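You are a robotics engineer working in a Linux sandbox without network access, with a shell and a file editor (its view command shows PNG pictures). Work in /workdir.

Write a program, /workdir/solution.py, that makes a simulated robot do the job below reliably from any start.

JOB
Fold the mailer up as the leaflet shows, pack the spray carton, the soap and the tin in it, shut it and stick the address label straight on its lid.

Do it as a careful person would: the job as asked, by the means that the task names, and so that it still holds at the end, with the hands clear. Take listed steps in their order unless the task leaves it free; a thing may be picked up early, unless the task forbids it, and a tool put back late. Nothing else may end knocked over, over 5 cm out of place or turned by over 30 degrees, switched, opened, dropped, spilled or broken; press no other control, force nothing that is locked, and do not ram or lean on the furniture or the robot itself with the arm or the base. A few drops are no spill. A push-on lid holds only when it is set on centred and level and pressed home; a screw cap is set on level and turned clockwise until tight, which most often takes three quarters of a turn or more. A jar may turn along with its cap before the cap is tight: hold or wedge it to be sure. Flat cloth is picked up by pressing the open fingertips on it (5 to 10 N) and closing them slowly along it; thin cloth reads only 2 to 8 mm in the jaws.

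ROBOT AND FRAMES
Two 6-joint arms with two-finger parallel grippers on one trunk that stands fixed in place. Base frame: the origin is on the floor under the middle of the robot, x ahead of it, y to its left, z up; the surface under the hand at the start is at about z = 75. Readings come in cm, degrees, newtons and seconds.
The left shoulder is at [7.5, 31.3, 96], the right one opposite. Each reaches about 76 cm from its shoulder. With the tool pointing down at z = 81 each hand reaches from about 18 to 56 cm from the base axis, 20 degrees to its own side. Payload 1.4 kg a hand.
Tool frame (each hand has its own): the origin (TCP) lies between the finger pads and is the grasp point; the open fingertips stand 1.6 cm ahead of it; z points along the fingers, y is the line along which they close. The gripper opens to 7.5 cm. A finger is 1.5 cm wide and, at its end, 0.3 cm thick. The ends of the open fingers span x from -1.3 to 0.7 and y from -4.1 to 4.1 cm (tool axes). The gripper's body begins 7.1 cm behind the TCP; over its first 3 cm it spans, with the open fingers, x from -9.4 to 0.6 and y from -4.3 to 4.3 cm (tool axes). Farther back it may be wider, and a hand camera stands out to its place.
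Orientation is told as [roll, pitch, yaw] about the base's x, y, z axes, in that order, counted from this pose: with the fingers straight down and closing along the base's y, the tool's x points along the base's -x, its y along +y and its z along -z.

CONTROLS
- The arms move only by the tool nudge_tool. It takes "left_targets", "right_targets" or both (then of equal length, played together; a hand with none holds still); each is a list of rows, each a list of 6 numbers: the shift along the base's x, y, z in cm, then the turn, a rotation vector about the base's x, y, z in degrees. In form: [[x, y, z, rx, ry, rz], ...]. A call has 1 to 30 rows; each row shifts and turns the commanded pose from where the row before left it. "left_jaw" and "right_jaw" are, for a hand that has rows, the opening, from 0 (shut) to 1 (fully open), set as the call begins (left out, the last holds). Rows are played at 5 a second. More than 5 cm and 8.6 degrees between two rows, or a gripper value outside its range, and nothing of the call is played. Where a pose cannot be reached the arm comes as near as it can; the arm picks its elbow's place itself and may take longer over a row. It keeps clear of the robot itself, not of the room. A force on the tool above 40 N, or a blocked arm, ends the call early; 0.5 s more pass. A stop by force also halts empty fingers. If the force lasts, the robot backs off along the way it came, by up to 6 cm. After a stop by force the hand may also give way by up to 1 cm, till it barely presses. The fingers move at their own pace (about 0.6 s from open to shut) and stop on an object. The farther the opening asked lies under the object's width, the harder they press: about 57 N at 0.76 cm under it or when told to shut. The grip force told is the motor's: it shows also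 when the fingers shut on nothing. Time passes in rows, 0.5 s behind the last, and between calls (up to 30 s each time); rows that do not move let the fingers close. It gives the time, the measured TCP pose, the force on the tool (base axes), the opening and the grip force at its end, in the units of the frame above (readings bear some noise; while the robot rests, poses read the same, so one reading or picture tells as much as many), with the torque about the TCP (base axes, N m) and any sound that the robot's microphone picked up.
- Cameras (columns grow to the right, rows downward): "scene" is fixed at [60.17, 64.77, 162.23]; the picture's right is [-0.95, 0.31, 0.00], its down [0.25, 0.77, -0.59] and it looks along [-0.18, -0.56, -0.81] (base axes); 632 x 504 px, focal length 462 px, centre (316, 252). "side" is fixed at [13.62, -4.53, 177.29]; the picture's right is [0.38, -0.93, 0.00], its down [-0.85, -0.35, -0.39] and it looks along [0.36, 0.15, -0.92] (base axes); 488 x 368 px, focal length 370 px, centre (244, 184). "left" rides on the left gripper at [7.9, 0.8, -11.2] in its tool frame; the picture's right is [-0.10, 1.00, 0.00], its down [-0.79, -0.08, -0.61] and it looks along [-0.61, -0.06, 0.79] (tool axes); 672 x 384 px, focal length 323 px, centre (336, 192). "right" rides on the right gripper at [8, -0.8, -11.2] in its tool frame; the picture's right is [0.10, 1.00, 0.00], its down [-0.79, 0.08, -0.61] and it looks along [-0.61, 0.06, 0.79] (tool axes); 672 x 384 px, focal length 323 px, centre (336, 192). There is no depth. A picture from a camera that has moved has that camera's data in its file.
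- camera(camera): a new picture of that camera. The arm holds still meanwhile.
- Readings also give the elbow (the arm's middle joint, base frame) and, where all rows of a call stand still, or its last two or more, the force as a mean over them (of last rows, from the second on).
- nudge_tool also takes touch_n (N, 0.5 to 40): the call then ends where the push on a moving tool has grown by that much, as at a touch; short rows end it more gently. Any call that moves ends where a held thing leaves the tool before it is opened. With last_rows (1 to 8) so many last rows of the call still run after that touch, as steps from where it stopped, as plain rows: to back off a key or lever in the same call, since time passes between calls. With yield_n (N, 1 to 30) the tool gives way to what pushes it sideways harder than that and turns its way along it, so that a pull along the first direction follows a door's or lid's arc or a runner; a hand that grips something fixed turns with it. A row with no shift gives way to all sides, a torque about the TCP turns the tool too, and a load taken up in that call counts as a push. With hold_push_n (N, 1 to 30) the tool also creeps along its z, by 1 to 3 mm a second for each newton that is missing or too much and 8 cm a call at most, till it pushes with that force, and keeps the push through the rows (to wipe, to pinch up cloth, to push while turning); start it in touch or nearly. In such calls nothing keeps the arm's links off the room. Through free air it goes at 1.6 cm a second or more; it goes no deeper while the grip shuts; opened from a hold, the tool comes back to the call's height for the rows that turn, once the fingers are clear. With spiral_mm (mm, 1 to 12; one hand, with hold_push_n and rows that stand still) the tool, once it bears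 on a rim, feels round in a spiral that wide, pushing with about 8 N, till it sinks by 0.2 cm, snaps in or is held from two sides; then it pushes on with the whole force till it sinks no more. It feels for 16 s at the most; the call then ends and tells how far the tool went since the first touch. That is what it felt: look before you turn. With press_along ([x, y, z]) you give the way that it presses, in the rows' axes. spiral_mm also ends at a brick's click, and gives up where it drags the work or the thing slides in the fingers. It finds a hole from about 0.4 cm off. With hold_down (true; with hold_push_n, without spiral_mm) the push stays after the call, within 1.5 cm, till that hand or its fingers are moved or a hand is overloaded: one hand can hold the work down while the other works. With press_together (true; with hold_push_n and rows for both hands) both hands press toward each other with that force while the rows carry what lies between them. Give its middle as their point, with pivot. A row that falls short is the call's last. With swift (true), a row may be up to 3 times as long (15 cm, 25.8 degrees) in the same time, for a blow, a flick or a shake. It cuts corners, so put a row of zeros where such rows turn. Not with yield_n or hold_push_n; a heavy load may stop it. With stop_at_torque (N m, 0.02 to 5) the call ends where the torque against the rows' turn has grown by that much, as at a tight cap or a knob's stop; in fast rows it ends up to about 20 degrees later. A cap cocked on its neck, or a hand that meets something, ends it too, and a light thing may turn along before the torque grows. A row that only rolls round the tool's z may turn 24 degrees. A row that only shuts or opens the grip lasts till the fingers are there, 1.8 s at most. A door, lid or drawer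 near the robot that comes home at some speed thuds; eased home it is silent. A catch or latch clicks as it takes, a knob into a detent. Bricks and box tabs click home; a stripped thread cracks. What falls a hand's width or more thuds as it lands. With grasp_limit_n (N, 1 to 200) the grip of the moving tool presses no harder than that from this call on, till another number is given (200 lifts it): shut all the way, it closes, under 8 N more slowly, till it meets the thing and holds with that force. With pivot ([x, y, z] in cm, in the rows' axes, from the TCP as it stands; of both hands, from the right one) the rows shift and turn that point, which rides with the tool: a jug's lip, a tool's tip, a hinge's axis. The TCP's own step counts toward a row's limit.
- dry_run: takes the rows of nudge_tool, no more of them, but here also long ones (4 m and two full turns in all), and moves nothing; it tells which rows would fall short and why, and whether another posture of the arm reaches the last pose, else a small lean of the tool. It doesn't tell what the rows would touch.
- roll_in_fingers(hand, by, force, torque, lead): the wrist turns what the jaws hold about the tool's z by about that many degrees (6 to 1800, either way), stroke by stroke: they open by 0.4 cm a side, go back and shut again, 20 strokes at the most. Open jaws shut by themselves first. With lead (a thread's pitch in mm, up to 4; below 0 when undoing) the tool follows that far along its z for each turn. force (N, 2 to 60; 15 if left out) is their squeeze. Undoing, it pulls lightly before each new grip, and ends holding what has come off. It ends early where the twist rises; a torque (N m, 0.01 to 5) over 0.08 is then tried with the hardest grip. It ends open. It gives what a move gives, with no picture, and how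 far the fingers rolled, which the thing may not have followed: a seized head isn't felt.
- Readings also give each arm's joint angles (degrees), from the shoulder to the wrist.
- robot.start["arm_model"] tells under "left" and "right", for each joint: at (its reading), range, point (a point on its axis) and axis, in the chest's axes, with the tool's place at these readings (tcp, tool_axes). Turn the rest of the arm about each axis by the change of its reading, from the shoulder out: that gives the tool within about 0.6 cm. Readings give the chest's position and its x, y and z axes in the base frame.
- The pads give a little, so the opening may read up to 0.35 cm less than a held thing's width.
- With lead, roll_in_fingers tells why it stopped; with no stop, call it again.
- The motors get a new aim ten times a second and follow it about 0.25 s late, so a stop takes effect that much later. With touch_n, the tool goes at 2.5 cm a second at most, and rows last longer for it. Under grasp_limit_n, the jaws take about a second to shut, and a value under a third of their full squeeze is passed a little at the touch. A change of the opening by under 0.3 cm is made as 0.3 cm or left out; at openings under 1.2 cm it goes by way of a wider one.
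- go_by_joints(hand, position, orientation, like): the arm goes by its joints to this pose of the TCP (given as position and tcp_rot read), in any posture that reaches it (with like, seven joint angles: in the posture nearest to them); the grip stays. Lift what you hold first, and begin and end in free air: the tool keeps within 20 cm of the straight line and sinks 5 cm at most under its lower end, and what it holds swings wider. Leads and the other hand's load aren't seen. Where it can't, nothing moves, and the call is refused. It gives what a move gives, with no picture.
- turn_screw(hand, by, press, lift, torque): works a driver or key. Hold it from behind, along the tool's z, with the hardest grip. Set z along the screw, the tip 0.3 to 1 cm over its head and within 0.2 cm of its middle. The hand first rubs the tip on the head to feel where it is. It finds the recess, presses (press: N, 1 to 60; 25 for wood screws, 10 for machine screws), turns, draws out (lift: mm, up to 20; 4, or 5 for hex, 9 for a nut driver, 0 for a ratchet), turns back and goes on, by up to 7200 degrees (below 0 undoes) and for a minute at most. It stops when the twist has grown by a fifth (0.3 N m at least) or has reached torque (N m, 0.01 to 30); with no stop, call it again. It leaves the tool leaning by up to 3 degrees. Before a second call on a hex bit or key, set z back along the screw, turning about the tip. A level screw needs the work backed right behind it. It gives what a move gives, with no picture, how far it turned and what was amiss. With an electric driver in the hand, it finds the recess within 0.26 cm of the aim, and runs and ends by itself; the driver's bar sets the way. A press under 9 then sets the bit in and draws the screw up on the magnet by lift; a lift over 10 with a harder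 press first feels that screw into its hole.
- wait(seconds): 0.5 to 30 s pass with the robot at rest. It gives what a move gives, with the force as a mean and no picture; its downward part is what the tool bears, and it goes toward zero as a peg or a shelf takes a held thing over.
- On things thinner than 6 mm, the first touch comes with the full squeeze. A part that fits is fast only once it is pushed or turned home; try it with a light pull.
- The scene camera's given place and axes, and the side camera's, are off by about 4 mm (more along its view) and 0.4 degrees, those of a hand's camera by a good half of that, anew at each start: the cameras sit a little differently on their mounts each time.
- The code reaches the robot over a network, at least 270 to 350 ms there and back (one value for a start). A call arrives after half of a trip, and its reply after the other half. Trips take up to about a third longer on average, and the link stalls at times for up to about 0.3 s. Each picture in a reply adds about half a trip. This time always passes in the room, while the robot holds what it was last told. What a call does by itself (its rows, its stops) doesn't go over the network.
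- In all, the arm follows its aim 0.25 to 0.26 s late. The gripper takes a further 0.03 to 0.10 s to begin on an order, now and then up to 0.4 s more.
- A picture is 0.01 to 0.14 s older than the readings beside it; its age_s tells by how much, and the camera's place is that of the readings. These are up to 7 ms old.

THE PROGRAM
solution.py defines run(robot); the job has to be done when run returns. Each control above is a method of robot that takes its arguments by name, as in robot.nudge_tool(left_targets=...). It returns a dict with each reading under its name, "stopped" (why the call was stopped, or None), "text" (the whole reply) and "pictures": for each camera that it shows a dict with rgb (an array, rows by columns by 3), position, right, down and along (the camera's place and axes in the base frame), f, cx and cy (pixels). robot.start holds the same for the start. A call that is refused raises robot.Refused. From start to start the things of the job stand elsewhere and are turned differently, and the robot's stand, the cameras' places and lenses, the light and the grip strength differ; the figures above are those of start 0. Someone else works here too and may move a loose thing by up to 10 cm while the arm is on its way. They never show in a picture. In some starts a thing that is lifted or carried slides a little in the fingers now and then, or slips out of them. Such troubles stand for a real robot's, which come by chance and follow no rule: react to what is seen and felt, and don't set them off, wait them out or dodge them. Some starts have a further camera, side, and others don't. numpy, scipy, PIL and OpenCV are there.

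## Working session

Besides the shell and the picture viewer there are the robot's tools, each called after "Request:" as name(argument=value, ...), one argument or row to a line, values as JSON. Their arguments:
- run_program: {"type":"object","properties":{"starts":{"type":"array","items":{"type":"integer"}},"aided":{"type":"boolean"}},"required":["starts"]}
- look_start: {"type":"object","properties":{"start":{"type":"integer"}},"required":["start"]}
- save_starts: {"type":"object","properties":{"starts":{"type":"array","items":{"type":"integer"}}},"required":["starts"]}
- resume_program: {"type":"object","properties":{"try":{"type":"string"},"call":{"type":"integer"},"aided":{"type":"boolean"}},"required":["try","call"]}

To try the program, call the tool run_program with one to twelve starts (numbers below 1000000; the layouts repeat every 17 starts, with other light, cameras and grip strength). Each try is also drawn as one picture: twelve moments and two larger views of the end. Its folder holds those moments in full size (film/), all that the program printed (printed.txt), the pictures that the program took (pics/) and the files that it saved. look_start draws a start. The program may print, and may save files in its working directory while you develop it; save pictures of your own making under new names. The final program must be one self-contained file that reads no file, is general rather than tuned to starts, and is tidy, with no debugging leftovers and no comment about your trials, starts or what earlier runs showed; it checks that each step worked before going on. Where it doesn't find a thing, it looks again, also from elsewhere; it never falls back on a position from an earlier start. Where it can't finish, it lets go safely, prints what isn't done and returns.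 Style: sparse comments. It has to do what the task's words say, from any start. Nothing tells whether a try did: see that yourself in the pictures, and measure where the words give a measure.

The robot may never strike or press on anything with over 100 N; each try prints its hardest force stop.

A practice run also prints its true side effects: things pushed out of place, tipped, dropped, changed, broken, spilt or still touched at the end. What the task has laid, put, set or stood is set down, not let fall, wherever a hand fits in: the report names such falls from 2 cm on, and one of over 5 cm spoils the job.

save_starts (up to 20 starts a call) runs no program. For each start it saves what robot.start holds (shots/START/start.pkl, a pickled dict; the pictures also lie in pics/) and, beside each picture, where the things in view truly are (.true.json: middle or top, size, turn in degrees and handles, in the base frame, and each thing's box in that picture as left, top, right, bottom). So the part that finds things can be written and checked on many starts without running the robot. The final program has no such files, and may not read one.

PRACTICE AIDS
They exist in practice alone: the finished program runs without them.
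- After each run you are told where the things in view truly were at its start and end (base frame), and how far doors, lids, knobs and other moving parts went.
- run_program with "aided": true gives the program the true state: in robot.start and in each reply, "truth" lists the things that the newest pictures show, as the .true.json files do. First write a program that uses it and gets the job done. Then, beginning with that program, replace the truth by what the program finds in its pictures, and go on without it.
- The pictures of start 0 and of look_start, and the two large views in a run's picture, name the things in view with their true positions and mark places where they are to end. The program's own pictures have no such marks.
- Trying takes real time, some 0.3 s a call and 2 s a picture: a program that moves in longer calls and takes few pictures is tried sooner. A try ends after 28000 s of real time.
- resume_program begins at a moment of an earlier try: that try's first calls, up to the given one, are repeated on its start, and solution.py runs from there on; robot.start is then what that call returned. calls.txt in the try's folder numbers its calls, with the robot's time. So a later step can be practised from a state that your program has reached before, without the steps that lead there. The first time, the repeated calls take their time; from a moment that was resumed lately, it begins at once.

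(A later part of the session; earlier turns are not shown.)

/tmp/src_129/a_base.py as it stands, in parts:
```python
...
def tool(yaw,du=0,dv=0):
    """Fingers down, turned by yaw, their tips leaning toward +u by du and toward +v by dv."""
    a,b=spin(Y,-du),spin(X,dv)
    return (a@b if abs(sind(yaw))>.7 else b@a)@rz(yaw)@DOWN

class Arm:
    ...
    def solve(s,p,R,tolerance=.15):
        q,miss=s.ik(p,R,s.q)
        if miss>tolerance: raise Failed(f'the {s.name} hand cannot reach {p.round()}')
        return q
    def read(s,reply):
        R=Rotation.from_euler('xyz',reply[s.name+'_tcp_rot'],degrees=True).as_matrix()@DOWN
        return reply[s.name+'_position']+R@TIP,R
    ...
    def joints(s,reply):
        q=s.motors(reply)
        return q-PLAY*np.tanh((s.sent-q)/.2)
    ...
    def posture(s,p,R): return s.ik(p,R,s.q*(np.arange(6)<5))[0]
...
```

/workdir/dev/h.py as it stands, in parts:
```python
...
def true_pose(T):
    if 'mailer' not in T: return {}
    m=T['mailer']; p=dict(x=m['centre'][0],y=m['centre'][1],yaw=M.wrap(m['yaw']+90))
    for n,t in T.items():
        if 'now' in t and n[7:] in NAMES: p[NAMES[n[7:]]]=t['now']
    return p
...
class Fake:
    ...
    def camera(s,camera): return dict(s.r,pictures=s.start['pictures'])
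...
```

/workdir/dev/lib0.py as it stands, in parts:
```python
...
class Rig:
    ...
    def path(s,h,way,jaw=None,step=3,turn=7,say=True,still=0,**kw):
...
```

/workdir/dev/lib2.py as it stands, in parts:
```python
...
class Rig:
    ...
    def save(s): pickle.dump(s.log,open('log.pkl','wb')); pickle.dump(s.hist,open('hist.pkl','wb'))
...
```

```bash
cd /workdir; for d in runs/11[0-9]_* runs/12[0-2]_* runs/130_*; do [ -f $d/o.txt ] || continue; a=$(awk '/== insist bar_walls/{f=1} /== roll_wall -1/{f=0} f' $d/o.txt | grep '| F ' | sed -E 's/.*\| F //' | tr '\n' ';'); y=$(grep '== roll_wall -1' $d/o.txt | sed -E 's/.*@//'); n=$(grep -E '== (seat_wall -1|unbar|end)' $d/o.txt | sed -E 's/.*call ([0-9]+).*/\1/' | head -2| tr '\n' ' ' | awk '{print $2-$1}'); [ -n "$a" ] && echo "$(basename $d) @$y seat$n | $a"; done
```

```text
111_start100 @40.0,2.9,-1 seat8 | 92.4/92.5 B 86.2/87.2;93.4/91.8 B 83.4/83.0;92.2/92.5 B 80.3/80.1;85.9/86.4 B 85.6/85.7;
111_start85 @40.7,2.7,0 seat8 | 92.3/92.5 B 86.4/87.3;91.8/92.4 B 82.1/82.3;84.5/86.6 B 87.3/87.5;86.4/88.5 B 85.5/85.7;
111_start86 @40.5,2.9,1 seat8 | 91.4/91.4 B 88.8/89.8;89.6/89.4 B 85.1/85.2;
111_start90 @40.6,17.8,0 seat19 | 88.6/87.6 B 89.8/90.6;88.6/86.0 B 87.5/87.9;
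111_start95 @41.2,17.9,1 seat8 | 88.6/87.9 B 89.4/90.5;88.3/87.8 B 86.4/86.6;
111_start96 @40.3,14.1,0 seat8 | 94.2/92.5 B 85.9/86.9;94.0/92.5 B 80.9/81.1;86.7/87.2 B 85.4/85.6;
111_start99 @40.5,2.4,0 seat-295 | 85.9/92.5 B 89.1/90.0;85.9/92.5 B 88.6/89.6;
112_start106 @40.8,17.7,0 seat8 | 88.5/88.5 B 90.1/91.0;86.8/86.3 B 88.1/88.3;
112_start107 @40.6,17.8,0 seat19 | 84.8/84.5 B 88.4/89.4;87.2/87.0 B 85.3/86.3;
112_start111 @40.7,17.8,1 seat8 | 88.9/88.4 B 89.9/91.0;87.0/86.6 B 87.4/88.0;
112_start112 @40.5,17.7,0 seat11 | 87.0/86.9 B 89.1/90.1;
112_start113 @40.3,14.1,1 seat8 | 90.7/90.1 B 84.1/85.1;89.6/89.1 B 85.2/86.2;
112_start114 @41.1,15.3,0 seat8 | 92.1/91.5 B 85.4/86.4;90.7/90.6 B 83.1/84.2;89.3/89.1 B 84.7/85.8;
112_start116 @41.2,2.5,1 seat9 | 93.0/92.5 B 88.0/88.8;93.3/92.5 B 81.2/81.2;87.6/87.4 B 86.3/86.1;
112_start117 @41.0,3.1,1 seat8 | 93.2/92.5 B 85.3/86.6;92.3/91.6 B 82.8/83.5;87.0/86.3 B 88.4/88.7;
113_start119 @40.6,2.8,0 seat8 | 92.7/92.4 B 89.7/90.7;89.3/89.0 B 85.5/85.6;
113_start120 @40.8,2.6,-1 seat11 | 93.5/92.5 B 86.3/87.1;93.5/92.5 B 81.4/81.3;87.1/86.4 B 85.5/85.4;
113_start121 @41.7,2.6,1 seat8 | 92.4/91.8 B 88.9/89.8;90.4/89.9 B 84.1/84.1;88.8/88.4 B 85.5/85.6;
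113_start122 @40.6,8.4,0 seat8 | 93.1/92.5 B 90.0/90.9;93.1/92.5 B 81.6/81.6;88.8/88.4 B 85.6/85.7;
113_start125 @40.7,18.4,1 seat11 | 88.2/87.7 B 89.5/90.6;88.4/87.8 B 86.4/87.1;
113_start126 @40.7,17.7,0 seat19 | 87.1/86.7 B 89.6/90.3;89.2/88.7 B 87.0/87.8;
113_start130 @ seat | 93.6/92.5 B 84.7/85.9;93.2/92.5 B 81.4/81.8;90.0/88.5 B 84.8/85.8;93.1/92.5 B 67.7/68.9;
113_start132 @40.6,3.2,0 seat8 | 93.1/92.5 B 87.6/88.7;93.0/92.5 B 81.7/81.8;86.8/86.4 B 85.8/85.8;
115_start153 @40.2,3.0,0 seat16 | 93.0/92.5 B 86.8/87.8;93.1/92.5 B 81.8/81.9;87.2/86.7 B 86.4/86.5;
115_start154 @41.2,2.8,-1 seat11 | 93.7/92.5 B 86.8/87.8;93.5/92.5 B 81.0/81.2;87.5/86.8 B 85.9/85.9;
115_start155 @41.8,3.3,1 seat8 | 93.1/92.5 B 85.4/86.5;93.2/92.4 B 81.2/81.5;88.9/88.5 B 84.9/85.1;
115_start156 @40.7,7.5,0 seat8 | 93.3/92.4 B 87.3/88.3;91.4/90.6 B 83.2/83.5;87.6/86.8 B 87.4/87.3;
115_start157 @40.8,17.7,1 seat8 | 87.4/87.2 B 89.6/90.6;86.7/86.3 B 87.6/88.3;
115_start161 @40.4,4.3,-1 seat8 | 92.9/92.5 B 88.2/88.4;93.1/92.3 B 81.4/81.2;88.8/88.3 B 85.3/85.1;
115_start162 @40.9,17.9,0 seat19 | 89.1/88.5 B 89.6/90.7;88.0/87.5 B 86.0/86.4;
115_start165 @40.6,15.6,1 seat8 | 90.6/90.4 B 85.3/86.0;90.5/90.3 B 85.4/86.1;89.7/89.5 B 86.2/87.0;
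119_start171 @40.8,3.2,0 seat8 | 93.2/92.5 B 86.9/88.1;93.0/92.5 B 80.5/80.8;87.6/87.3 B 84.6/84.9;
119_start175 @41.0,17.9,0 seat8 | 90.3/90.0 B 87.6/88.2;89.1/88.8 B 85.4/85.5;
119_start176 @40.8,18.0,0 seat-276 | 88.5/88.1 B 89.7/90.6;86.8/86.3 B 87.4/87.9;
119_start177 @41.2,17.9,0 seat8 | 88.0/87.6 B 89.7/90.3;86.6/85.9 B 87.7/88.1;
119_start179 @40.8,18.1,0 seat8 | 88.2/87.9 B 89.4/90.4;87.0/86.6 B 87.9/88.6;
119_start180 @40.6,17.5,0 seat8 | 86.4/86.1 B 89.1/89.9;88.3/87.9 B 87.0/87.8;
119_start181 @40.7,14.2,0 seat8 | 87.3/86.8 B 88.8/89.9;
119_start182 @40.6,15.5,0 seat8 | 92.7/92.3 B 86.4/86.3;91.1/90.7 B 83.4/83.1;89.0/88.6 B 85.4/85.2;
119_start183 @40.9,2.6,0 seat8 | 93.1/92.5 B 86.3/87.2;93.1/92.5 B 81.1/81.4;87.3/87.1 B 85.5/85.5;
119_start184 @41.0,2.8,-1 seat8 | 93.1/92.5 B 86.2/86.8;92.8/92.2 B 82.2/82.3;86.8/86.4 B 85.1/85.1;
119_start185 @40.5,3.1,0 seat8 | 93.3/92.5 B 87.9/89.2;91.5/90.9 B 83.2/83.3;90.6/87.9 B 85.3/86.3;86.3/85.7 B 87.9/88.5;
119_start186 @40.6,11.8,0 seat16 | 92.4/91.7 B 84.9/85.8;91.3/90.6 B 83.3/83.7;90.3/89.7 B 84.2/84.6;
120_start191 @41.1,18.1,0 seat8 | 86.5/86.2 B 89.2/90.0;88.3/88.0 B 86.8/87.7;
120_start192 @40.5,17.7,0 seat8 | 87.2/86.4 B 89.9/90.9;85.3/84.5 B 89.2/90.0;
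120_start193 @40.8,18.0,0 seat8 | 87.8/87.5 B 88.5/89.7;
120_start194 @40.5,18.1,1 seat11 | 89.5/89.0 B 89.5/90.7;87.5/87.0 B 87.0/87.8;
120_start196 @40.6,17.8,0 seat8 | 88.5/88.2 B 89.2/89.7;86.1/85.8 B 88.0/88.2;
120_start197 @40.8,17.6,0 seat8 | 93.0/92.5 B 85.2/86.4;92.5/91.8 B 82.4/83.0;89.9/89.5 B 84.8/85.4;
120_start198 @40.2,13.9,1 seat11 | 89.1/88.5 B 89.6/90.7;86.9/86.4 B 87.5/88.0;
120_start199 @40.4,16.0,-1 seat8 | 86.5/86.3 B 88.6/89.4;
120_start200 @40.9,3.1,0 seat8 | 93.2/92.5 B 86.1/87.6;93.3/92.5 B 81.2/81.6;86.8/86.4 B 85.0/85.2;
120_start202 @40.6,2.5,0 seat8 | 93.0/92.5 B 87.4/88.5;92.4/91.9 B 82.2/82.4;86.7/86.4 B 85.9/86.0;
120_start203 @40.6,11.8,0 seat8 | 91.1/90.4 B 89.4/90.5;89.2/88.5 B 85.0/85.8;
120_start205 @41.0,2.8,-1 seat8 | 93.1/92.5 B 85.5/86.4;92.4/91.8 B 82.1/82.2;88.7/88.3 B 84.3/84.4;
121_start207 @40.5,8.1,0 seat8 | 93.0/92.5 B 88.3/88.4;90.2/89.7 B 83.9/83.7;88.9/88.3 B 85.3/85.2;
121_start209 @40.6,18.1,-1 seat8 | 89.7/89.1 B 89.8/90.8;86.8/86.2 B 87.5/88.1;
121_start210 @40.8,18.1,0 seat11 | 87.8/87.4 B 90.0/90.9;85.6/85.2 B 88.7/89.2;
121_start214 @40.9,18.3,-1 seat8 | 86.7/86.7 B 90.1/91.0;85.4/85.3 B 89.6/90.3;87.0/87.0 B 86.8/87.4;
121_start215 @40.9,14.2,0 seat8 | 87.3/86.7 B 89.5/90.6;89.2/88.6 B 87.4/88.5;
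121_start226 @40.2,18.7,1 seat24 | 87.9/87.2 B 89.9/90.9;85.7/85.0 B 88.7/89.3;
121_start231 @41.0,18.0,0 seat11 | 84.7/84.5 B 89.3/90.2;88.3/87.8 B 84.4/85.2;
121_start232 @39.8,14.6,1 seat11 | 89.4/88.9 B 88.9/89.2;
122_start194 @40.6,18.1,0 seat19 | 89.4/88.8 B 89.9/91.1;86.8/86.3 B 88.0/88.9;
122_start226 @ seat | 86.3/85.8 B 90.5/91.4;65.5/80.5 B 44.3/29.5;65.4/80.5 B 32.6/29.5;66.6/80.5 B 29.3/29.5;69.1/80.5 B 23.9/29.5;69.2/80.2 B 17.5/39.3;69.1/80.2 B 18.2/39.3;69.2/80.2 B 18.4/39.3;
122_start231 @41.1,18.1,1 seat11 | 85.5/85.2 B 89.1/89.5;
122_start242 @40.9,17.7,1 seat8 | 88.0/87.6 B 87.8/89.0;
122_start243 @40.9,17.8,-1 seat10 | 86.1/85.5 B 89.7/90.9;89.5/88.9 B 85.2/86.3;
122_start245 @41.6,17.9,0 seat8 | 87.8/87.4 B 89.0/90.0;
122_start248 @41.0,17.6,0 seat26 | 88.8/88.4 B 91.0/92.0;85.5/85.2 B 89.2/89.7;
122_start249 @41.1,13.8,2 seat11 | 88.4/88.0 B 89.7/90.3;87.1/86.7 B 87.3/87.7;
130_start285 @41.6,2.9,0 seat8 | 93.4/92.5 B 88.4/89.7;91.9/91.0 B 82.5/82.7;92.6/91.8 B 81.5/81.7;86.1/85.3 B 84.4/84.5;
130_start302 @40.9,3.6,-1 seat8 | 93.1/92.5 B 88.3/89.3;91.2/90.7 B 83.5/83.6;88.3/87.8 B 84.3/84.4;
130_start319 @40.9,3.1,-1 seat11 | 93.2/92.4 B 86.2/87.1;92.7/92.0 B 86.6/87.6;91.0/90.3 B 88.3/89.1;88.7/88.0 B 85.5/85.6;
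130_start336 @40.7,3.4,-1 seat8 | 93.1/92.5 B 87.1/88.1;92.3/91.6 B 82.3/82.4;92.7/91.9 B 81.6/81.8;89.3/88.6 B 84.9/84.8;
```

```bash
cd /workdir; for s in 302 319 336; do echo "## $s"; awk '/== insist bar_walls/{f=1} /== roll_wall -1/{f=0} f' runs/130_start$s/o.txt | sed -E 's/  */ /g; s/\[ /[/g; s/ \]/]/g; s/\.( |\])/\1/g' | awk '/L148/{g=1} g' | cut -c1-150; done
```

```text
## 302
#277 L148 l [-7 15 15] e [0.4 -0.1 0.4] F [4 -1 1] g 7.49 | 
 @281 L148 at [40.9 3.1 -0.8] err [0.1 -0.4 0.2] 736 0.94 rfear:87/103 lfear:87/103
#282 L150 l [-0.9 4 7.9] e [0 -0.3 0.3] F [0 1 2] g 7.49 | @=(40.9, 3.6, -1, 0) lid=-2 lwin=-1 rbear=88
#283 L151 l [-0.9 4 6.5] e [0.1 -0.1 0.4] F [-1 0 12] g 7.49 | front=73 lfear=107
#284 L156 l [-0.5 4 6.5] e [0.3 -0.1 0.1] F [-2 -3 13] g 6.67 | front=82 lfear=106 lid=-4
#285 L156 l [-0.1 4 6.3] e [0.1 -0.1 0.1] F [-1 -2 17] g 5.81 | front=88 lfear=104 lid=-3
#286 L156 l [0 4 6.2] e [0 0 0] F [-3 -2 18] g 5.45 | front=91 lbear=90 lfear=102 lid=-2
#287 L157 l [0 4 6.2] e [-0.1 0.1 -0] F [1 -1 22] g 5.45 | lfear=101
#288 L123 r [4 -9.4 5.3] e [-0.3 0.2 0.1] F [-1 -1 0] g 0.17 | 
#289 grip r 3.46 0.1 back=89 front=92 lid=-1
#290 L124 r [2 -16.4 14.3] e [-0.1 -0 -0.1] F [-5 0 -1] g 3.46 | 
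#291 L159 l [0 4 6.2] e [0.1 0.1 -0.1] F [-1 -1 21] g 5.48 | 
#292 L175 r [-0.5 -13 14] e [-0.4 0.3 -0.1] F [-4 -4 -2] g 0.0 | @=(40.8, 3.6, -1, 0)
 @296 L183 at [41 3.3 -1.5] err [0.2 -0.3 -0.5] 461 0.85 rfear:86/103 lfear:87/101 rinn:23/18 | F 93.1/92.5 B 88.3/89.3
#297 L159 l [-0.1 3.7 6.2] e [0.3 0.1 0.1] F [0 -1 20] g 6.37 | back=84 front=91 lfear=100 lid=0
 @301 L183 at [41 3.3 -1.4] err [0.2 -0.3 -0.4] 418 0.77 rfear:86/103 lfear:87/100 | F 91.2/90.7 B 83.5/83.6
#302 L159 l [-0.2 3.8 6.3] e [0.4 0.1 0.1] F [-2 -1 22] g 6.37 | back=83
#303 L159 l [-0.2 3.8 6.3] e [0.5 0.2 0.1] F [-3 -1 22] g 6.37 | 
#304 L159 l [-0.3 3.8 6.3] e [0.5 0.1 0.1] F [-2 -1 21] g 6.37 | 
#305 L159 l [-0.3 3.8 6.3] e [0.6 0.1 0.1] F [-2 -2 21] g 6.37 | 
#306 L159 l [-0.4 3.8 6.3] e [0.6 0.2 0.1] F [-4 -1 21] g 6.37 | lbear=89 lfear=98
#307 L159 l [-0.4 3.8 6.3] e [0.6 0.2 0.1] F [-3 -1 21] g 6.37 | 
#308 L159 l [-0.5 3.8 6.3] e [0.6 0.2 0.1] F [-3 -1 22] g 6.37 | front=89
#309 L159 l [-0.5 3.8 6.3] e [0.7 0.2 0.1] F [-4 -1 22] g 6.37 | 
#310 L159 l [-0.6 3.8 6.3] e [0.6 0.2 0.1] F [-4 -1 20] g 6.37 | back=84 front=88 lfear=97
#311 L159 l [-0.6 3.8 6.3] e [0.7 0.2 0.1] F [-4 0 21] g 6.37 | @=(40.9, 3.6, -1, 0)
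 @315 L183 at [41 3.3 -1.4] err [0.1 -0.3 -0.4] 426 0.76 rfear:85/103 lfear:87/97 rtop:-3/4 | F 88.3/87.8 B 84.3/84.4
## 319
#264 L148 l [-7 15 15] e [0.4 0 0.5] F [3 -2 -1] g 7.5 | 
 @268 L148 at [40.7 3 -0.9] err [-0.2 0 0.1] 663 0.94 rfear:98/103
#269 L150 l [-1.4 4 8] e [0.1 -0.4 0.2] F [-1 0 2] g 7.5 | @=(40.9, 3.0, -1, 1)
#270 L151 l [-1.4 4 6.6] e [-0.1 -0.1 0.2] F [1 0 10] g 7.5 | @=(40.9, 3.0, -1, 0) lfear=106
#271 L156 l [-1 4 6.6] e [0.5 0 -0] F [0 -3 12] g 6.69 | front=80 lfear=102
#272 L156 l [-0.6 4 6.3] e [0.6 0.2 -0.1] F [1 -2 16] g 5.84 | front=88 lfear=99 lid=-2
#273 L157 l [-0.6 4 6.3] e [0.6 0.3 -0.1] F [1 -1 20] g 5.82 | front=89 lid=-3
#274 L123 r [4.2 -9.4 5.3] e [-0.1 0.1 0.4] F [-1 -1 0] g 0.18 | 
#275 grip r 3.49 0.0 back=87 front=92 lid=-1
#276 L124 r [2.2 -16.4 14.3] e [0.1 -0.3 -0] F [-4 0 0] g 3.49 | lfear=98
#277 L159 l [-0.6 4 6.3] e [1 0.3 -0.2] F [1 -3 20] g 5.88 | 
#278 L175 r [-0.5 -13 14] e [-0.3 -0 0.1] F [-6 -4 -2] g 0.0 | 
 @282 L183 at [40.7 3.2 -1] err [-0.2 0.2 0] 474 0.83 rfear:97/103 | F 93.2/92.4 B 86.2/87.1
#283 L159 l [-0.6 3.8 6.3] e [1 0.3 -0.1] F [-1 -2 20] g 5.88 | lbear=91
#284 L159 l [-0.7 3.8 6.3] e [1.1 0.3 -0.1] F [0 -1 20] g 5.88 | 
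#285 L159 l [-0.7 3.8 6.3] e [1.1 0.3 -0.2] F [0 -1 20] g 5.87 | @=(40.9, 3.1, -1, 0) lbear=90
#286 L159 l [-0.8 3.8 6.3] e [1.1 0.3 -0.2] F [-1 -1 20] g 5.87 | 
#287 L159 l [-0.8 3.8 6.3] e [1.2 0.4 -0.2] F [-1 -1 20] g 5.87 | lfear=97
#288 L159 l [-0.9 3.8 6.3] e [1.2 0.4 -0.2] F [-1 -1 20] g 5.87 | 
#289 L159 l [-0.9 3.8 6.3] e [1.3 0.4 -0.2] F [-2 -1 21] g 5.87 | lfear=96
#290 L159 l [-1 3.8 6.3] e [1.4 0.4 -0.2] F [-2 -2 19] g 5.87 | 
#291 L159 l [-1 3.8 6.3] e [1.3 0.4 -0.2] F [-3 -1 20] g 5.87 | back=88 lfear=95
#292 L159 l [-1.1 3.8 6.3] e [1.4 0.4 -0.2] F [-2 -1 20] g 5.87 | 
 @296 L183 at [40.7 3.3 -1.2] err [-0.2 0.2 -0.2] 500 0.87 rfear:96/103 | F 92.7/92.0 B 86.6/87.6
#297 L159 l [-1.1 3.7 6.3] e [1.2 0.5 -0.2] F [-3 -1 21] g 5.87 | back=89 front=90 lbear=89 lfear=94
 @301 L183 at [40.7 3.3 -1.2] err [-0.2 0.2 -0.2] 479 0.83 rfear:95/103 | F 91.0/90.3 B 88.3/89.1
#302 L159 l [-1.1 3.7 6.3] e [1.2 0.4 -0.2] F [1 -1 19] g 6.54 | back=86 front=88 lid=0
 @306 L183 at [40.7 3.3 -1.2] err [-0.2 0.2 -0.2] 553 0.93 rfear:95/103 | F 88.7/88.0 B 85.5/85.6
## 336
#264 L148 l [-7 15 15] e [0.3 -0.1 0.3] F [5 -1 2] g 7.5 | 
 @268 L148 at [40.6 3.1 -0.7] err [-0.2 -0.3 0.3] 652 0.92 rfear:96/103
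#269 L150 l [-1.2 4 8] e [0.1 -0.2 0.3] F [-3 1 2] g 7.5 | 
#270 L151 l [-1.2 4 6.6] e [0 -0.4 0.5] F [0 0 10] g 7.5 | front=72 lfear=107
#271 L156 l [-0.8 4 6.6] e [0.6 -0.1 0.2] F [-2 -1 14] g 6.66 | front=83 lid=-4 lwin=-1
#272 L156 l [-0.4 4 6.2] e [0.6 -0.1 0.2] F [1 -3 18] g 5.91 | front=89 lfear=106
#273 L157 l [-0.4 4 6.2] e [0.4 0 0.1] F [0 -2 22] g 5.91 | front=90 lfear=105 rbear=88
#274 L123 r [4.3 -9.5 5.3] e [0.1 0.3 0.4] F [1 2 -1] g 0.21 | 
#275 grip r 3.51 0.0 back=88 front=92 lid=-1 rbear=90
#276 L124 r [2.3 -16.5 14.3] e [-0.1 0.1 -0] F [-5 0 -1] g 3.51 | 
#277 L159 l [-0.4 4 6.2] e [0.6 0 0] F [2 -1 20] g 5.94 | 
#278 L175 r [-0.5 -13 14] e [0 0.3 0.1] F [-4 -3 -1] g 0.0 | 
 @282 L183 at [40.6 3.4 -0.8] err [-0.2 -0 0.2] 360 0.69 lfear:99/105 rfear:95/103 rtop:-2/3 | F 93.1/92.5 B 87.1/88.1
#283 L159 l [-0.4 3.8 6.2] e [0.9 0.1 0.1] F [1 -3 19] g 6.72 | back=82 lbear=90 lfear=104 lid=0
 @287 L183 at [40.6 3.3 -0.8] err [-0.2 -0.1 0.2] 421 0.74 lfear:99/104 rfear:94/103 rtop:-4/3 | F 92.3/91.6 B 82.3/82.4
#288 L159 l [-0.5 3.8 6.2] e [0.9 0.1 0.1] F [1 -3 21] g 6.72 | 
#289 L159 l [-0.5 3.8 6.2] e [1 0 0.1] F [1 -2 20] g 6.72 | 
#290 L159 l [-0.6 3.8 6.2] e [1.2 0 0.2] F [0 -1 20] g 6.72 | 
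#291 L159 l [-0.6 3.8 6.2] e [1.2 0 0.2] F [-1 -2 20] g 6.72 | 
#292 L159 l [-0.7 3.8 6.2] e [1.1 -0.1 0.1] F [2 -2 19] g 6.72 | lfear=103
#293 L159 l [-0.7 3.8 6.2] e [1.3 -0 0.1] F [-1 -1 20] g 6.72 | 
#294 L159 l [-0.8 3.8 6.2] e [1.3 -0 0.2] F [-1 -2 21] g 6.72 | 
#295 L159 l [-0.8 3.8 6.2] e [1.4 0 0.2] F [-2 0 20] g 6.72 | @=(40.7, 3.4, -1, 0) lfear=102
#296 L159 l [-0.9 3.8 6.2] e [1.4 0.1 0.1] F [-1 -2 20] g 6.72 | 
#297 L159 l [-0.9 3.8 6.2] e [1.5 0.1 0.2] F [-2 0 21] g 6.72 | lfear=100
 @301 L183 at [40.5 3.3 -0.9] err [-0.2 -0.1 0.1] 426 0.74 rfear:93/103 rtop:-4/3 | F 92.7/91.9 B 81.6/81.8
#302 L159 l [-0.9 3.8 6.2] e [1.5 0.1 0.1] F [-2 -1 21] g 6.72 | 
#303 L159 l [-1 3.8 6.2] e [1.5 0.1 0.2] F [-1 -1 22] g 6.72 | lfear=99
#304 L159 l [-1 3.8 6.2] e [1.4 0.1 0.2] F [-3 0 22] g 6.72 | back=83 front=90 lbear=89
#305 L159 l [-1.1 3.8 6.2] e [1.4 0.1 0.2] F [-2 0 22] g 6.72 | lfear=98
#306 L159 l [-1.1 3.8 6.2] e [1.5 0.1 0.2] F [-2 -1 21] g 6.72 | back=84
#307 L159 l [-1.2 3.8 6.2] e [1.3 0.1 0.1] F [-3 0 22] g 6.72 | back=85 front=89
 @311 L183 at [40.7 3.3 -0.7] err [-0 -0.1 0.3] 467 0.83 rfear:92/103 rtop:-5/3 | F 89.3/88.6 B 84.9/84.8
```

```bash
cd /workdir; cat > /tmp/b1.py <<'E'
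import sys,glob,re,pickle,numpy as np
sys.path.insert(0,'/workdir/dev'); import h; M=h.M
rows=[]
for d in sorted(glob.glob('/workdir/runs/1[123][0-9]_*')):
    r=int(d.split('/')[-1][:3])
    if r not in(115,119,120,121,122,130): continue
    try: o=open(d+'/o.txt').read(); L=pickle.load(open(d+'/log.pkl','rb'))
    except Exception as e: continue
    if '== insist bar_walls' not in o: continue
    seg=o.split('== insist bar_walls')[1].split('== roll_wall')[0]
    for k,m in enumerate(re.finditer(r'@(\d+) L\d+ at.*\| F \S+/(\S+) B \S+/(\S+)',seg)):
        n=int(m[1]); e=[e for e in L if e['n']==n][0]; g=e['rig']; a=g.arms['left']; a.bias=g.bias['left']
        p,R=a.fk(a.joints(g.last))[:2]; p0,R0=a.goal; T=h.true_pose(e['T']); Q=M.rz(T['yaw']); loc=Q.T@(p-[T['x'],T['y'],75])
        y=Q.T@R[:,1]; y=y*np.sign(y[0]); y0=R0[:,1]*np.sign(R0[0,1]); z=Q.T@R[:,2]
        print(d.split('/')[-1][:13].ljust(13),k,'y %.0f'%T['y'],'F',m[2],'B',m[3],'| roll %.1f goal %.1f yaw %.1f zu %.1f'%(np.degrees(y[2]),np.degrees(y0[2]),np.degrees(y[1]),np.degrees(z[0])),'tip',np.round(loc,1),'lag %.1f'%(p-p0)[0],'push %.1f'%a.force[0],'gap',g.last['left_finger_gap']) if k==0 or r==130 else 0
E
python3 /tmp/b1.py | sort -k4,4n | cut -c1-150
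```

```text
120_start202  0 y 2 F 92.5 B 88.5 | roll 0.3 goal 0.0 yaw 1.1 zu 1.0 tip [0.3 4.6 6.1] lag 0.8 push -1.0 gap 5.98
115_start153  0 y 3 F 92.5 B 87.8 | roll 0.3 goal 0.0 yaw 1.6 zu 1.3 tip [0.7 4.2 6.1] lag 0.8 push -1.8 gap 6.17
115_start154  0 y 3 F 92.5 B 87.8 | roll 0.6 goal -0.0 yaw 0.6 zu 0.9 tip [-0.1  4.4  6.1] lag 0.8 push -0.6 gap 5.89
115_start155  0 y 3 F 92.5 B 86.5 | roll 0.9 goal 0.0 yaw 1.0 zu 1.4 tip [-0.4  4.6  6. ] lag 0.8 push -1.8 gap 6.05
119_start171  0 y 3 F 92.5 B 88.1 | roll 0.5 goal -0.0 yaw 1.4 zu 1.3 tip [0.3 3.9 6. ] lag 0.9 push -1.2 gap 5.89
119_start183  0 y 3 F 92.5 B 87.2 | roll 0.8 goal -0.0 yaw 0.8 zu 1.1 tip [0.2 4.7 6.2] lag 0.9 push -0.7 gap 5.87
119_start184  0 y 3 F 92.5 B 86.8 | roll 0.5 goal -0.0 yaw 1.6 zu 1.5 tip [0.2 4.5 6.2] lag 1.1 push -1.8 gap 5.88
119_start185  0 y 3 F 92.5 B 89.2 | roll -0.0 goal 0.0 yaw -0.6 zu -0.4 tip [0.  4.  6.2] lag 0.0 push -1.6 gap 5.49
120_start200  0 y 3 F 92.5 B 87.6 | roll 0.7 goal 0.0 yaw 0.3 zu 0.7 tip [0.2 3.8 6.2] lag 0.7 push -1.0 gap 6.06
120_start205  0 y 3 F 92.5 B 86.4 | roll 0.6 goal 0.0 yaw 1.5 zu 1.5 tip [0.1 4.5 6. ] lag 1.0 push -1.5 gap 5.95
130_start285  0 y 3 F 92.5 B 89.7 | roll 0.1 goal 0.0 yaw 1.3 zu 1.0 tip [-0.7  3.9  6.4] lag 0.2 push -2.8 gap 5.58
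130_start285  1 y 3 F 91.0 B 82.7 | roll 0.5 goal 0.0 yaw 1.3 zu 1.3 tip [-0.4  3.9  6.4] lag 0.5 push -2.8 gap 6.54
130_start285  2 y 3 F 91.8 B 81.7 | roll 0.7 goal -4.0 yaw 0.3 zu 0.7 tip [-0.3  3.9  6.4] lag 1.1 push -2.8 gap 6.56
130_start285  3 y 3 F 85.3 B 84.5 | roll -1.5 goal -8.0 yaw -0.3 zu -1.3 tip [-0.7  3.9  6.5] lag 1.2 push -2.8 gap 6.56
130_start319  0 y 3 F 92.4 B 87.1 | roll 0.6 goal -0.0 yaw 1.4 zu 1.4 tip [0.2 4.3 6.1] lag 1.0 push -1.3 gap 5.88
130_start319  1 y 3 F 92.0 B 87.6 | roll 0.1 goal -4.0 yaw 0.3 zu 0.3 tip [0.1 4.3 6. ] lag 1.4 push -1.3 gap 5.87
130_start319  2 y 3 F 90.3 B 89.1 | roll -0.7 goal -4.4 yaw 0.0 zu -0.5 tip [-0.1  4.4  6. ] lag 1.2 push -1.3 gap 5.87
130_start319  3 y 3 F 88.0 B 85.6 | roll -0.7 goal -4.4 yaw -0.0 zu -0.5 tip [-0.1  4.3  6.1] lag 1.2 push -1.3 gap 6.54
130_start336  0 y 3 F 92.5 B 88.1 | roll 0.1 goal 0.0 yaw 1.3 zu 1.0 tip [-0.1  3.7  6.3] lag 0.6 push -1.8 gap 5.94
130_start336  1 y 3 F 91.6 B 82.4 | roll 0.7 goal 0.0 yaw 1.1 zu 1.3 tip [0.2 3.8 6.3] lag 0.9 push -1.8 gap 6.72
130_start336  2 y 3 F 91.9 B 81.8 | roll 0.8 goal -4.0 yaw 0.0 zu 0.6 tip [0.4 3.9 6.4] lag 1.5 push -1.8 gap 6.72
130_start336  3 y 3 F 88.6 B 84.8 | roll -0.7 goal -6.4 yaw -0.6 zu -0.9 tip [-0.   3.8  6.4] lag 1.3 push -1.8 gap 6.72
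115_start161  0 y 4 F 92.5 B 88.4 | roll -0.0 goal 0.0 yaw 0.4 zu 0.3 tip [0.3 4.  6.1] lag 0.9 push -0.6 gap 5.99
130_start302  0 y 4 F 92.5 B 89.3 | roll 0.2 goal 0.0 yaw -0.0 zu 0.1 tip [0.2 3.6 6.2] lag 0.1 push -1.6 gap 5.48
130_start302  1 y 4 F 90.7 B 83.6 | roll 0.7 goal 0.0 yaw 0.0 zu 0.5 tip [0.4 3.6 6.3] lag 0.3 push -1.6 gap 6.37
130_start302  2 y 4 F 87.8 B 84.4 | roll -0.4 goal -4.0 yaw -1.0 zu -0.9 tip [0.2 3.7 6.3] lag 0.7 push -1.6 gap 6.37
115_start156  0 y 8 F 92.4 B 88.3 | roll 0.2 goal 0.0 yaw -0.3 zu -0.0 tip [0.1 4.3 6.4] lag 0.2 push -2.0 gap 5.47
121_start207  0 y 8 F 92.5 B 88.4 | roll 0.1 goal 0.0 yaw -0.6 zu -0.3 tip [0.  4.  6.5] lag 0.1 push -1.0 gap 5.3
119_start186  0 y 12 F 91.7 B 85.8 | roll 0.6 goal 0.0 yaw 0.8 zu 1.0 tip [0.2 4.2 6.4] lag 0.7 push -0.8 gap 6.04
120_start203  0 y 12 F 90.4 B 90.5 | roll -0.5 goal 0.0 yaw -0.9 zu -0.9 tip [-0.   4.1  6.4] lag -0.2 push -1.0 gap 5.0
119_start181  0 y 14 F 86.8 B 89.9 | roll -2.0 goal 0.0 yaw 0.2 zu -1.3 tip [-0.6  4.   6.4] lag -0.3 push 1.9 gap 5.17
120_start198  0 y 14 F 88.5 B 90.7 | roll -1.4 goal 0.0 yaw -1.0 zu -1.7 tip [-0.1  3.9  6.3] lag -0.3 push -1.0 gap 5.35
121_start215  0 y 14 F 86.7 B 90.6 | roll -2.4 goal -0.0 yaw -0.5 zu -2.1 tip [-0.9  3.8  6.3] lag -0.5 push -1.0 gap 5.0
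122_start249  0 y 14 F 88.0 B 90.3 | roll -1.5 goal 0.0 yaw 0.0 zu -1.1 tip [-0.6  4.1  6.2] lag 0.1 push -1.0 gap 5.49
119_start182  0 y 15 F 92.3 B 86.3 | roll 1.1 goal 0.0 yaw 0.3 zu 1.0 tip [0.4 4.5 6.4] lag 0.6 push 0.6 gap 5.52
121_start232  0 y 15 F 88.9 B 89.2 | roll -0.6 goal 0.0 yaw -0.1 zu -0.5 tip [0.7 3.3 6.5] lag -0.0 push -1.0 gap 5.47
115_start165  0 y 16 F 90.4 B 86.0 | roll 0.6 goal 0.0 yaw -0.1 zu 0.4 tip [0.3 4.3 6.4] lag 0.5 push -1.0 gap 5.95
120_start199  0 y 16 F 86.3 B 89.4 | roll -1.7 goal 0.0 yaw 0.1 zu -1.2 tip [-0.2  4.1  6.2] lag -0.3 push -1.0 gap 5.21
115_start157  0 y 18 F 87.2 B 90.6 | roll -2.1 goal 0.0 yaw -0.8 zu -2.1 tip [-0.5  4.2  6.5] lag -0.5 push 0.8 gap 5.29
115_start162  0 y 18 F 88.5 B 90.7 | roll -1.5 goal 0.0 yaw -0.5 zu -1.4 tip [-0.5  3.8  6.5] lag -0.5 push 2.5 gap 4.82
119_start175  0 y 18 F 90.0 B 88.2 | roll -0.0 goal 0.0 yaw -0.2 zu -0.1 tip [-0.1  4.4  6.2] lag 0.4 push -0.2 gap 5.51
119_start176  0 y 18 F 88.1 B 90.6 | roll -3.1 goal 0.0 yaw -0.6 zu -2.6 tip [-0.8  4.1  6.5] lag -0.8 push 3.0 gap 4.68
119_start177  0 y 18 F 87.6 B 90.3 | roll -1.6 goal 0.0 yaw -1.2 zu -2.0 tip [-0.6  4.4  5.9] lag -0.4 push 0.7 gap 5.29
119_start179  0 y 18 F 87.9 B 90.4 | roll -1.6 goal 0.0 yaw -0.5 zu -1.5 tip [-0.4  3.9  6.3] lag -0.4 push 0.4 gap 5.28
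119_start180  0 y 18 F 86.1 B 89.9 | roll -2.1 goal 0.0 yaw -0.9 zu -2.1 tip [-0.4  4.6  6.3] lag -0.4 push 1.7 gap 5.2
120_start191  0 y 18 F 86.2 B 90.0 | roll -2.0 goal 0.0 yaw -1.4 zu -2.4 tip [-0.8  4.   6.6] lag -0.7 push -1.0 gap 5.07
120_start192  0 y 18 F 86.4 B 90.9 | roll -2.6 goal 0.0 yaw -1.4 zu -2.8 tip [-0.5  4.5  6.4] lag -0.9 push -1.0 gap 4.56
120_start193  0 y 18 F 87.5 B 89.7 | roll -1.2 goal 0.0 yaw 0.0 zu -0.8 tip [-0.5  3.9  6.6] lag -0.0 push -1.0 gap 5.72
120_start194  0 y 18 F 89.0 B 90.7 | roll -0.8 goal 0.0 yaw -0.5 zu -0.9 tip [0.  3.9 6.3] lag 0.1 push -1.4 gap 5.51
120_start196  0 y 18 F 88.2 B 89.7 | roll -2.1 goal 0.0 yaw -1.2 zu -2.3 tip [-0.5  4.1  6.5] lag -0.8 push -1.0 gap 4.62
120_start197  0 y 18 F 92.5 B 86.4 | roll 1.3 goal 0.0 yaw 0.5 zu 1.3 tip [0.4 4.3 6.3] lag 0.7 push -1.3 gap 5.72
121_start209  0 y 18 F 89.1 B 90.8 | roll -1.1 goal 0.0 yaw -1.3 zu -1.7 tip [-0.2  4.3  6.4] lag -0.2 push -1.0 gap 5.38
121_start210  0 y 18 F 87.4 B 90.9 | roll -1.9 goal 0.0 yaw -0.9 zu -2.0 tip [-0.4  4.1  6.6] lag -0.5 push -1.0 gap 5.17
121_start214  0 y 18 F 86.7 B 91.0 | roll -2.3 goal 0.0 yaw -0.6 zu -2.1 tip [-0.5  4.   6.1] lag -0.6 push -1.0 gap 5.08
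121_start231  0 y 18 F 84.5 B 90.2 | roll -2.5 goal 0.0 yaw 0.2 zu -1.7 tip [-0.5  4.1  6.2] lag -0.5 push -1.0 gap 5.19
122_start194  0 y 18 F 88.8 B 91.1 | roll -1.5 goal 0.0 yaw -0.3 zu -1.3 tip [-0.3  4.   6.3] lag -0.5 push -1.0 gap 4.91
122_start231  0 y 18 F 85.2 B 89.5 | roll -1.8 goal 0.0 yaw -0.4 zu -1.6 tip [-0.4  4.   6.3] lag -0.3 push -1.0 gap 5.4
122_start242  0 y 18 F 87.6 B 89.0 | roll -1.3 goal 0.0 yaw -0.6 zu -1.4 tip [-0.4  4.1  6.5] lag -0.5 push -1.0 gap 5.08
122_start243  0 y 18 F 85.5 B 90.9 | roll -2.1 goal 0.0 yaw -0.4 zu -1.8 tip [-0.4  4.5  6.7] lag -0.4 push -1.0 gap 5.04
122_start245  0 y 18 F 87.4 B 90.0 | roll -1.2 goal 0.0 yaw -0.6 zu -1.3 tip [-1.1  4.3  6.3] lag -0.2 push -1.0 gap 5.41
122_start248  0 y 18 F 88.4 B 92.0 | roll -2.1 goal 0.0 yaw -0.5 zu -1.9 tip [-0.8  4.4  6.4] lag -0.7 push -1.0 gap 4.72
121_start226  0 y 19 F 87.2 B 90.9 | roll -1.9 goal 0.0 yaw -0.2 zu -1.5 tip [-0.1  3.6  6.3] lag -0.4 push -1.0 gap 5.18
122_start226  0 y 19 F 85.8 B 91.4 | roll -2.8 goal 0.0 yaw -0.7 zu -2.5 tip [-0.1  3.7  6.3] lag -0.7 push -1.0 gap 5.08
```

```bash
cd /workdir; cat > /tmp/b2.py <<'E'
import sys,glob,re,pickle,numpy as np
sys.path.insert(0,'/workdir/dev'); import h; M=h.M
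st=pickle.load(open(glob.glob('/workdir/shots/*/start.pkl')[0],'rb')); a=M.Arm(st,'left')
R=M.tool(90,0,-45); print('contact',R.T@M.vec(0,5.3,.7))
for y in (3,8,12,15,18):
    p=M.vec(41,y+4,81.2); q,m=a.ik(p,R,a.posture(p,R)); p,R1,pts,ax=a.fk(q); c=p+M.vec(0,5.3,.7); F=M.vec(0,0,-18)
    J=np.c_[np.cross(ax,c-pts)/100,ax]; C=J.T@np.diag(1/M.STIFFNESS)@J
    w=np.r_[0,0,0,np.cross(p-c,F)/100]; d=C@w
    # blocked at the contact: z, roll (about Y) and u
    idx=[0,2,4]; f=np.linalg.solve(C[np.ix_(idx,idx)],d[idx])
    print(y,np.round(q),'free move cm',np.round(d[:3]*100,2),'deg',np.round(np.degrees(d[3:]),1),'blocked Fu,Fz,My',np.round(f,2))
    # effect of 1 degree of roll + shift
    d2=np.r_[-.00125,0,np.radians(1)]; print('    per degree',np.round(np.linalg.solve(C[np.ix_(idx,idx)],d2),3))
E
python3 /tmp/b2.py
```

```text
contact [-3.25  0.   -4.24]
3 [ 11.  37. 116.  17.  46. 106.] free move cm [-0.01  0.82 -1.09] deg [5.  0.1 1. ] blocked Fu,Fz,My [ 1.27 -4.05 -0.05]
    per degree [0.29 0.24 0.16]
8 [  3.  37. 114.  26.  45.  94.] free move cm [-0.    0.81 -1.01] deg [5.2 0.  0.3] blocked Fu,Fz,My [ 1.27 -4.09 -0.03]
    per degree [0.34 0.21 0.16]
12 [ -3.  39. 112.  34.  45.  85.] free move cm [-0.    0.81 -0.94] deg [ 5.2 -0.  -0.3] blocked Fu,Fz,My [ 1.18 -3.97 -0.02]
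    per degree [0.38 0.18 0.17]
15 [ -8.  40. 109.  40.  46.  78.] free move cm [-0.    0.81 -0.89] deg [ 5.1 -0.1 -0.7] blocked Fu,Fz,My [ 1.07 -3.79 -0.01]
    per degree [0.4  0.16 0.17]
18 [-13.  42. 106.  46.  46.  72.] free move cm [ 0.01  0.82 -0.83] deg [ 5.  -0.1 -1.1] blocked Fu,Fz,My [ 0.95 -3.55 -0.02]
    per degree [0.42 0.13 0.17]
```

```bash
cd /workdir/runs; python3 - <<'E'
from PIL import Image
import glob,os
def last(d,name): return sorted(glob.glob(f'{d}/pics/*_{name}.png'),key=lambda f:int(os.path.basename(f).split('_')[0]))[-1]
W=Image.new('RGB',(1344,768))
for r,d in enumerate(('129_start285','130_start285')):
    for c,n in enumerate(('right','left')): W.paste(Image.open(last(d,n)).point(lambda v:255*(v/255)**.7),(672*c,384*r))
W.save('/tmp/m.png')
E
```

```text
(no output)
```

View /tmp/m.png

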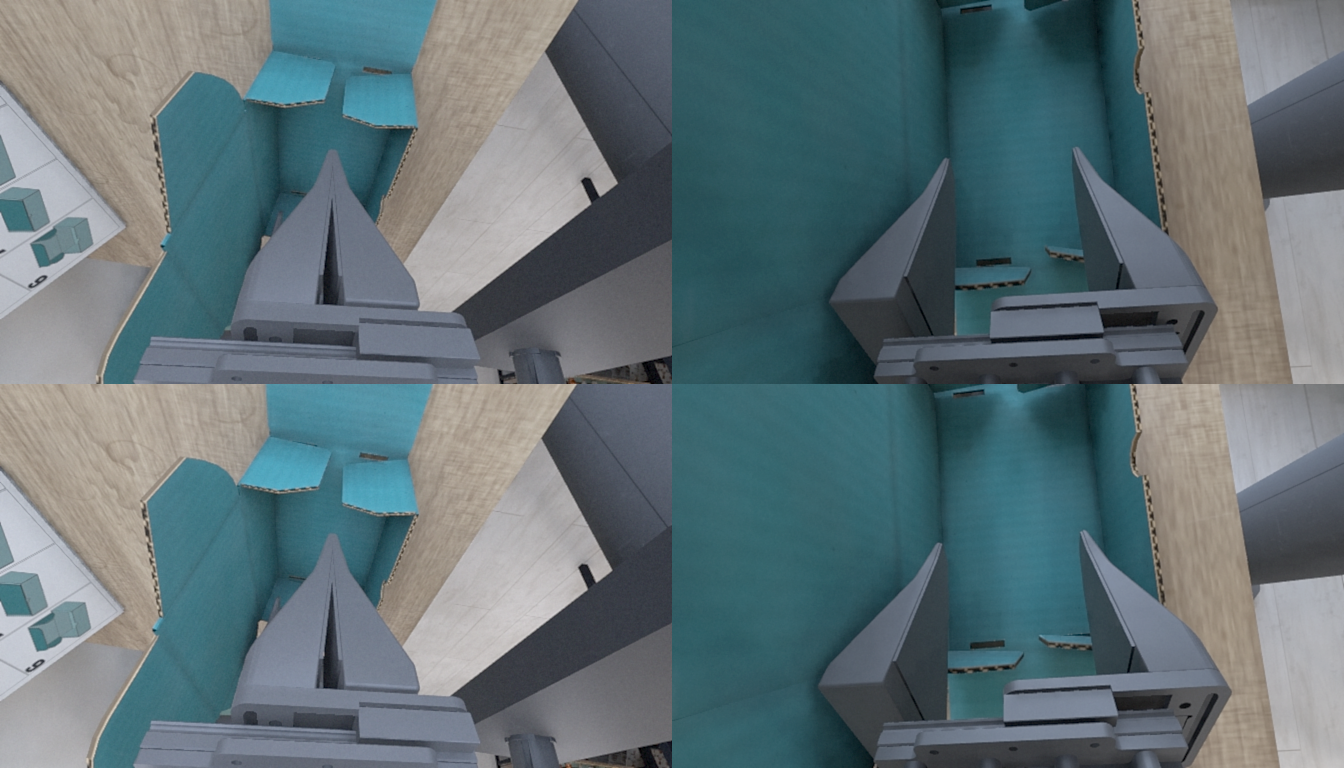

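```bash
cd /workdir; cat > solution.py <<'E'
def run(robot):
    T={}
    r=robot.start
    print({k:v for k,v in r.items() if k.startswith(('left_','right_')) and 'joint' not in k and 'elbow' not in k})
    for c in ('scene','side','left','right'):
        for t in robot.camera(camera=c).get('truth') or []: T[t['name']]=t
    print({n[7:]:t['now'] for n,t in T.items() if 'now' in t}, T['mailer']['centre'],T['mailer']['yaw'])
E
```

```text
(no output)
```

Request:
resume_program(
  try="129_start285",
  call=333,
  aided=true,
)

```text
start 285: the program ran to its end; ended at 560 s after 4 calls; force stops 0; side effects: order box right side is still touched; order box right inner is still touched; order box left dust is still touched; order box left back ear is still touched; picture: runs/131_start285/film.png
truly, at the start (base frame, cm): mailer middle [43.5, -3.3, 75.1], turned -96.0 degrees; spray carton middle [43.5, 29.9, 75.9], turned -137.0 degrees; mailer inside top [43.9, -3.3, 75.3], turned -96.0 degrees; soap middle [67.0, -25.2, 75.8], turned 6.0 degrees; tin middle [62.4, 20.8, 75.8], turned 147.0 degrees; address label middle [61.2, -37.2, 82.5], turned -86.0 degrees; mailer left front ear middle [35.7, 9.5, 75.1], turned to -0.0 degrees (shut 90.0, open 0.0); mailer left outer wall middle [44.8, 10.0, 75.1], turned to -0.0 degrees (shut 90.0, open 0.0); mailer left wall top middle [45.1, 13.7, 75.1], turned to 0.0 degrees (shut 90.0, open 0.0); mailer front wall middle [34.4, -2.4, 75.1], turned to 0.0 degrees (shut 90.0, open 0.0); mailer left inner wall middle [45.5, 17.4, 75.1], turned to 0.0 degrees (shut 90.0, open 0.0); mailer left back ear middle [53.6, 7.8, 75.1], turned to 0.0 degrees (shut 90.0, open 0.0); mailer right front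 ear middle [33.4, -14.4, 75.1], turned to -0.0 degrees (shut 90.0, open 0.0); mailer back wall middle [52.6, -4.2, 75.1], turned to -0.0 degrees (shut 90.0, open 0.0); mailer right inner wall middle [41.5, -24.0, 75.1], turned to 0.0 degrees (shut 90.0, open 0.0); mailer right outer wall middle [42.2, -16.5, 75.1], turned to -0.0 degrees (shut 90.0, open 0.0)
truly, at the end (base frame, cm): mailer middle [42.1, 2.9, 75.1], turned -87.0 degrees; spray carton middle [49.6, 36.8, 75.9], turned -127.0 degrees; mailer inside top [42.5, 2.9, 75.3], turned -87.0 degrees; soap middle [56.0, -23.2, 75.8], turned 9.0 degrees; tin middle [55.1, 28.3, 75.8], turned 154.0 degrees; address label middle [61.2, -37.2, 82.5], turned -86.0 degrees; mailer right inner wall middle [42.5, -6.3, 79.0], turned to 118.7 degrees (shut 90.0, open 0.0); mailer right outer wall middle [42.5, -6.9, 78.6], turned to 90.3 degrees (shut 90.0, open 0.0); mailer right wall top middle [42.5, -6.6, 82.2], turned to 61.0 degrees (shut 90.0, open 0.0); mailer right back ear middle [45.9, -6.4, 78.6], turned to 89.9 degrees (shut 90.0, open 0.0); mailer right front ear middle [38.8, -6.7, 78.8], turned to 90.0 degrees (shut 90.0, open 0.0); mailer left back ear middle [45.0, 12.8, 78.6], turned to 84.2 degrees (shut 90.0, open 0.0); mailer left front ear middle [37.9, 11.7, 78.8], turned to 101.4 degrees (shut 90.0, open 0.0); mailer back wall middle [48.0, 3.2, 78.6], turned to 85.5 degrees (shut 90.0, open 0.0); mailer lid middle [48.8, 3.2, 87.5], turned to -1.4 degrees (shut 90.0, open 0.0); mailer front wall middle [35.9, 2.6, 78.5], turned to 81.2 degrees (shut 90.0, open 0.0)
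truly, parts that move: mailer left front ear turns from 90 (shut) to 0 (open) degrees: -0 at the start, -0 to 172 on the way, 101.4 at the end; mailer left outer wall turns from 90 (shut) to 0 (open) degrees: -0 at the start, -0 to 2.2 on the way, 0.2 at the end; mailer left wall top turns from 90 (shut) to 0 (open) degrees: 0 at the start, 0 to 12.4 on the way, 0.3 at the end; mailer front wall turns from 90 (shut) to 0 (open) degrees: 0 at the start, 0 to 133.7 on the way, 81.2 at the end; mailer left inner wall turns from 90 (shut) to 0 (open) degrees: 0 at the start, 0 to 52 on the way, 22.6 at the end; mailer left back ear turns from 90 (shut) to 0 (open) degrees: 0 at the start, 0 to 172 on the way, 84.2 at the end; mailer right front ear turns from 90 (shut) to 0 (open) degrees: -0 at the start, -1.6 to 172 on the way, 90 at the end; mailer back wall turns from 90 (shut) to 0 (open) degrees: -0 at the start, -0 to 92.4 on the way, 85.5 at the end
{'left_position': [41.95, 8.05, 82.46], 'left_tcp_rot': [-3.2, 42.9, 85.6], 'left_wrist_force': [-1.6, -0.4, 20.0], 'left_mean force': [-1.39, -0.82, 19.78], 'left_moment': [0.77, -0.74, -0.02], 'left_finger_gap': 5.87, 'left_grip_force': 0.1, 'right_position': [42.91, -6.11, 79.38], 'right_tcp_rot': [3.7, -46.4, -3.6], 'right_wrist_force': [-8.4, 0.1, 26.4], 'right_mean force': [-9.22, -0.14, 26.03], 'right_moment': [0.06, 0.13, 0.32], 'right_finger_gap': 0.87, 'right_grip_force': 28.0}
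{'right inner wall': 118.7, 'right outer wall': 90.3, 'right wall top': 61.0, 'right back ear': 89.9, 'right front ear': 90.0, 'left back ear': 84.3, 'left front ear': 101.4, 'back wall': 85.5, 'lid': -1.4, 'front wall': 81.2} [42.1, 2.9, 75.1] -88.0
```

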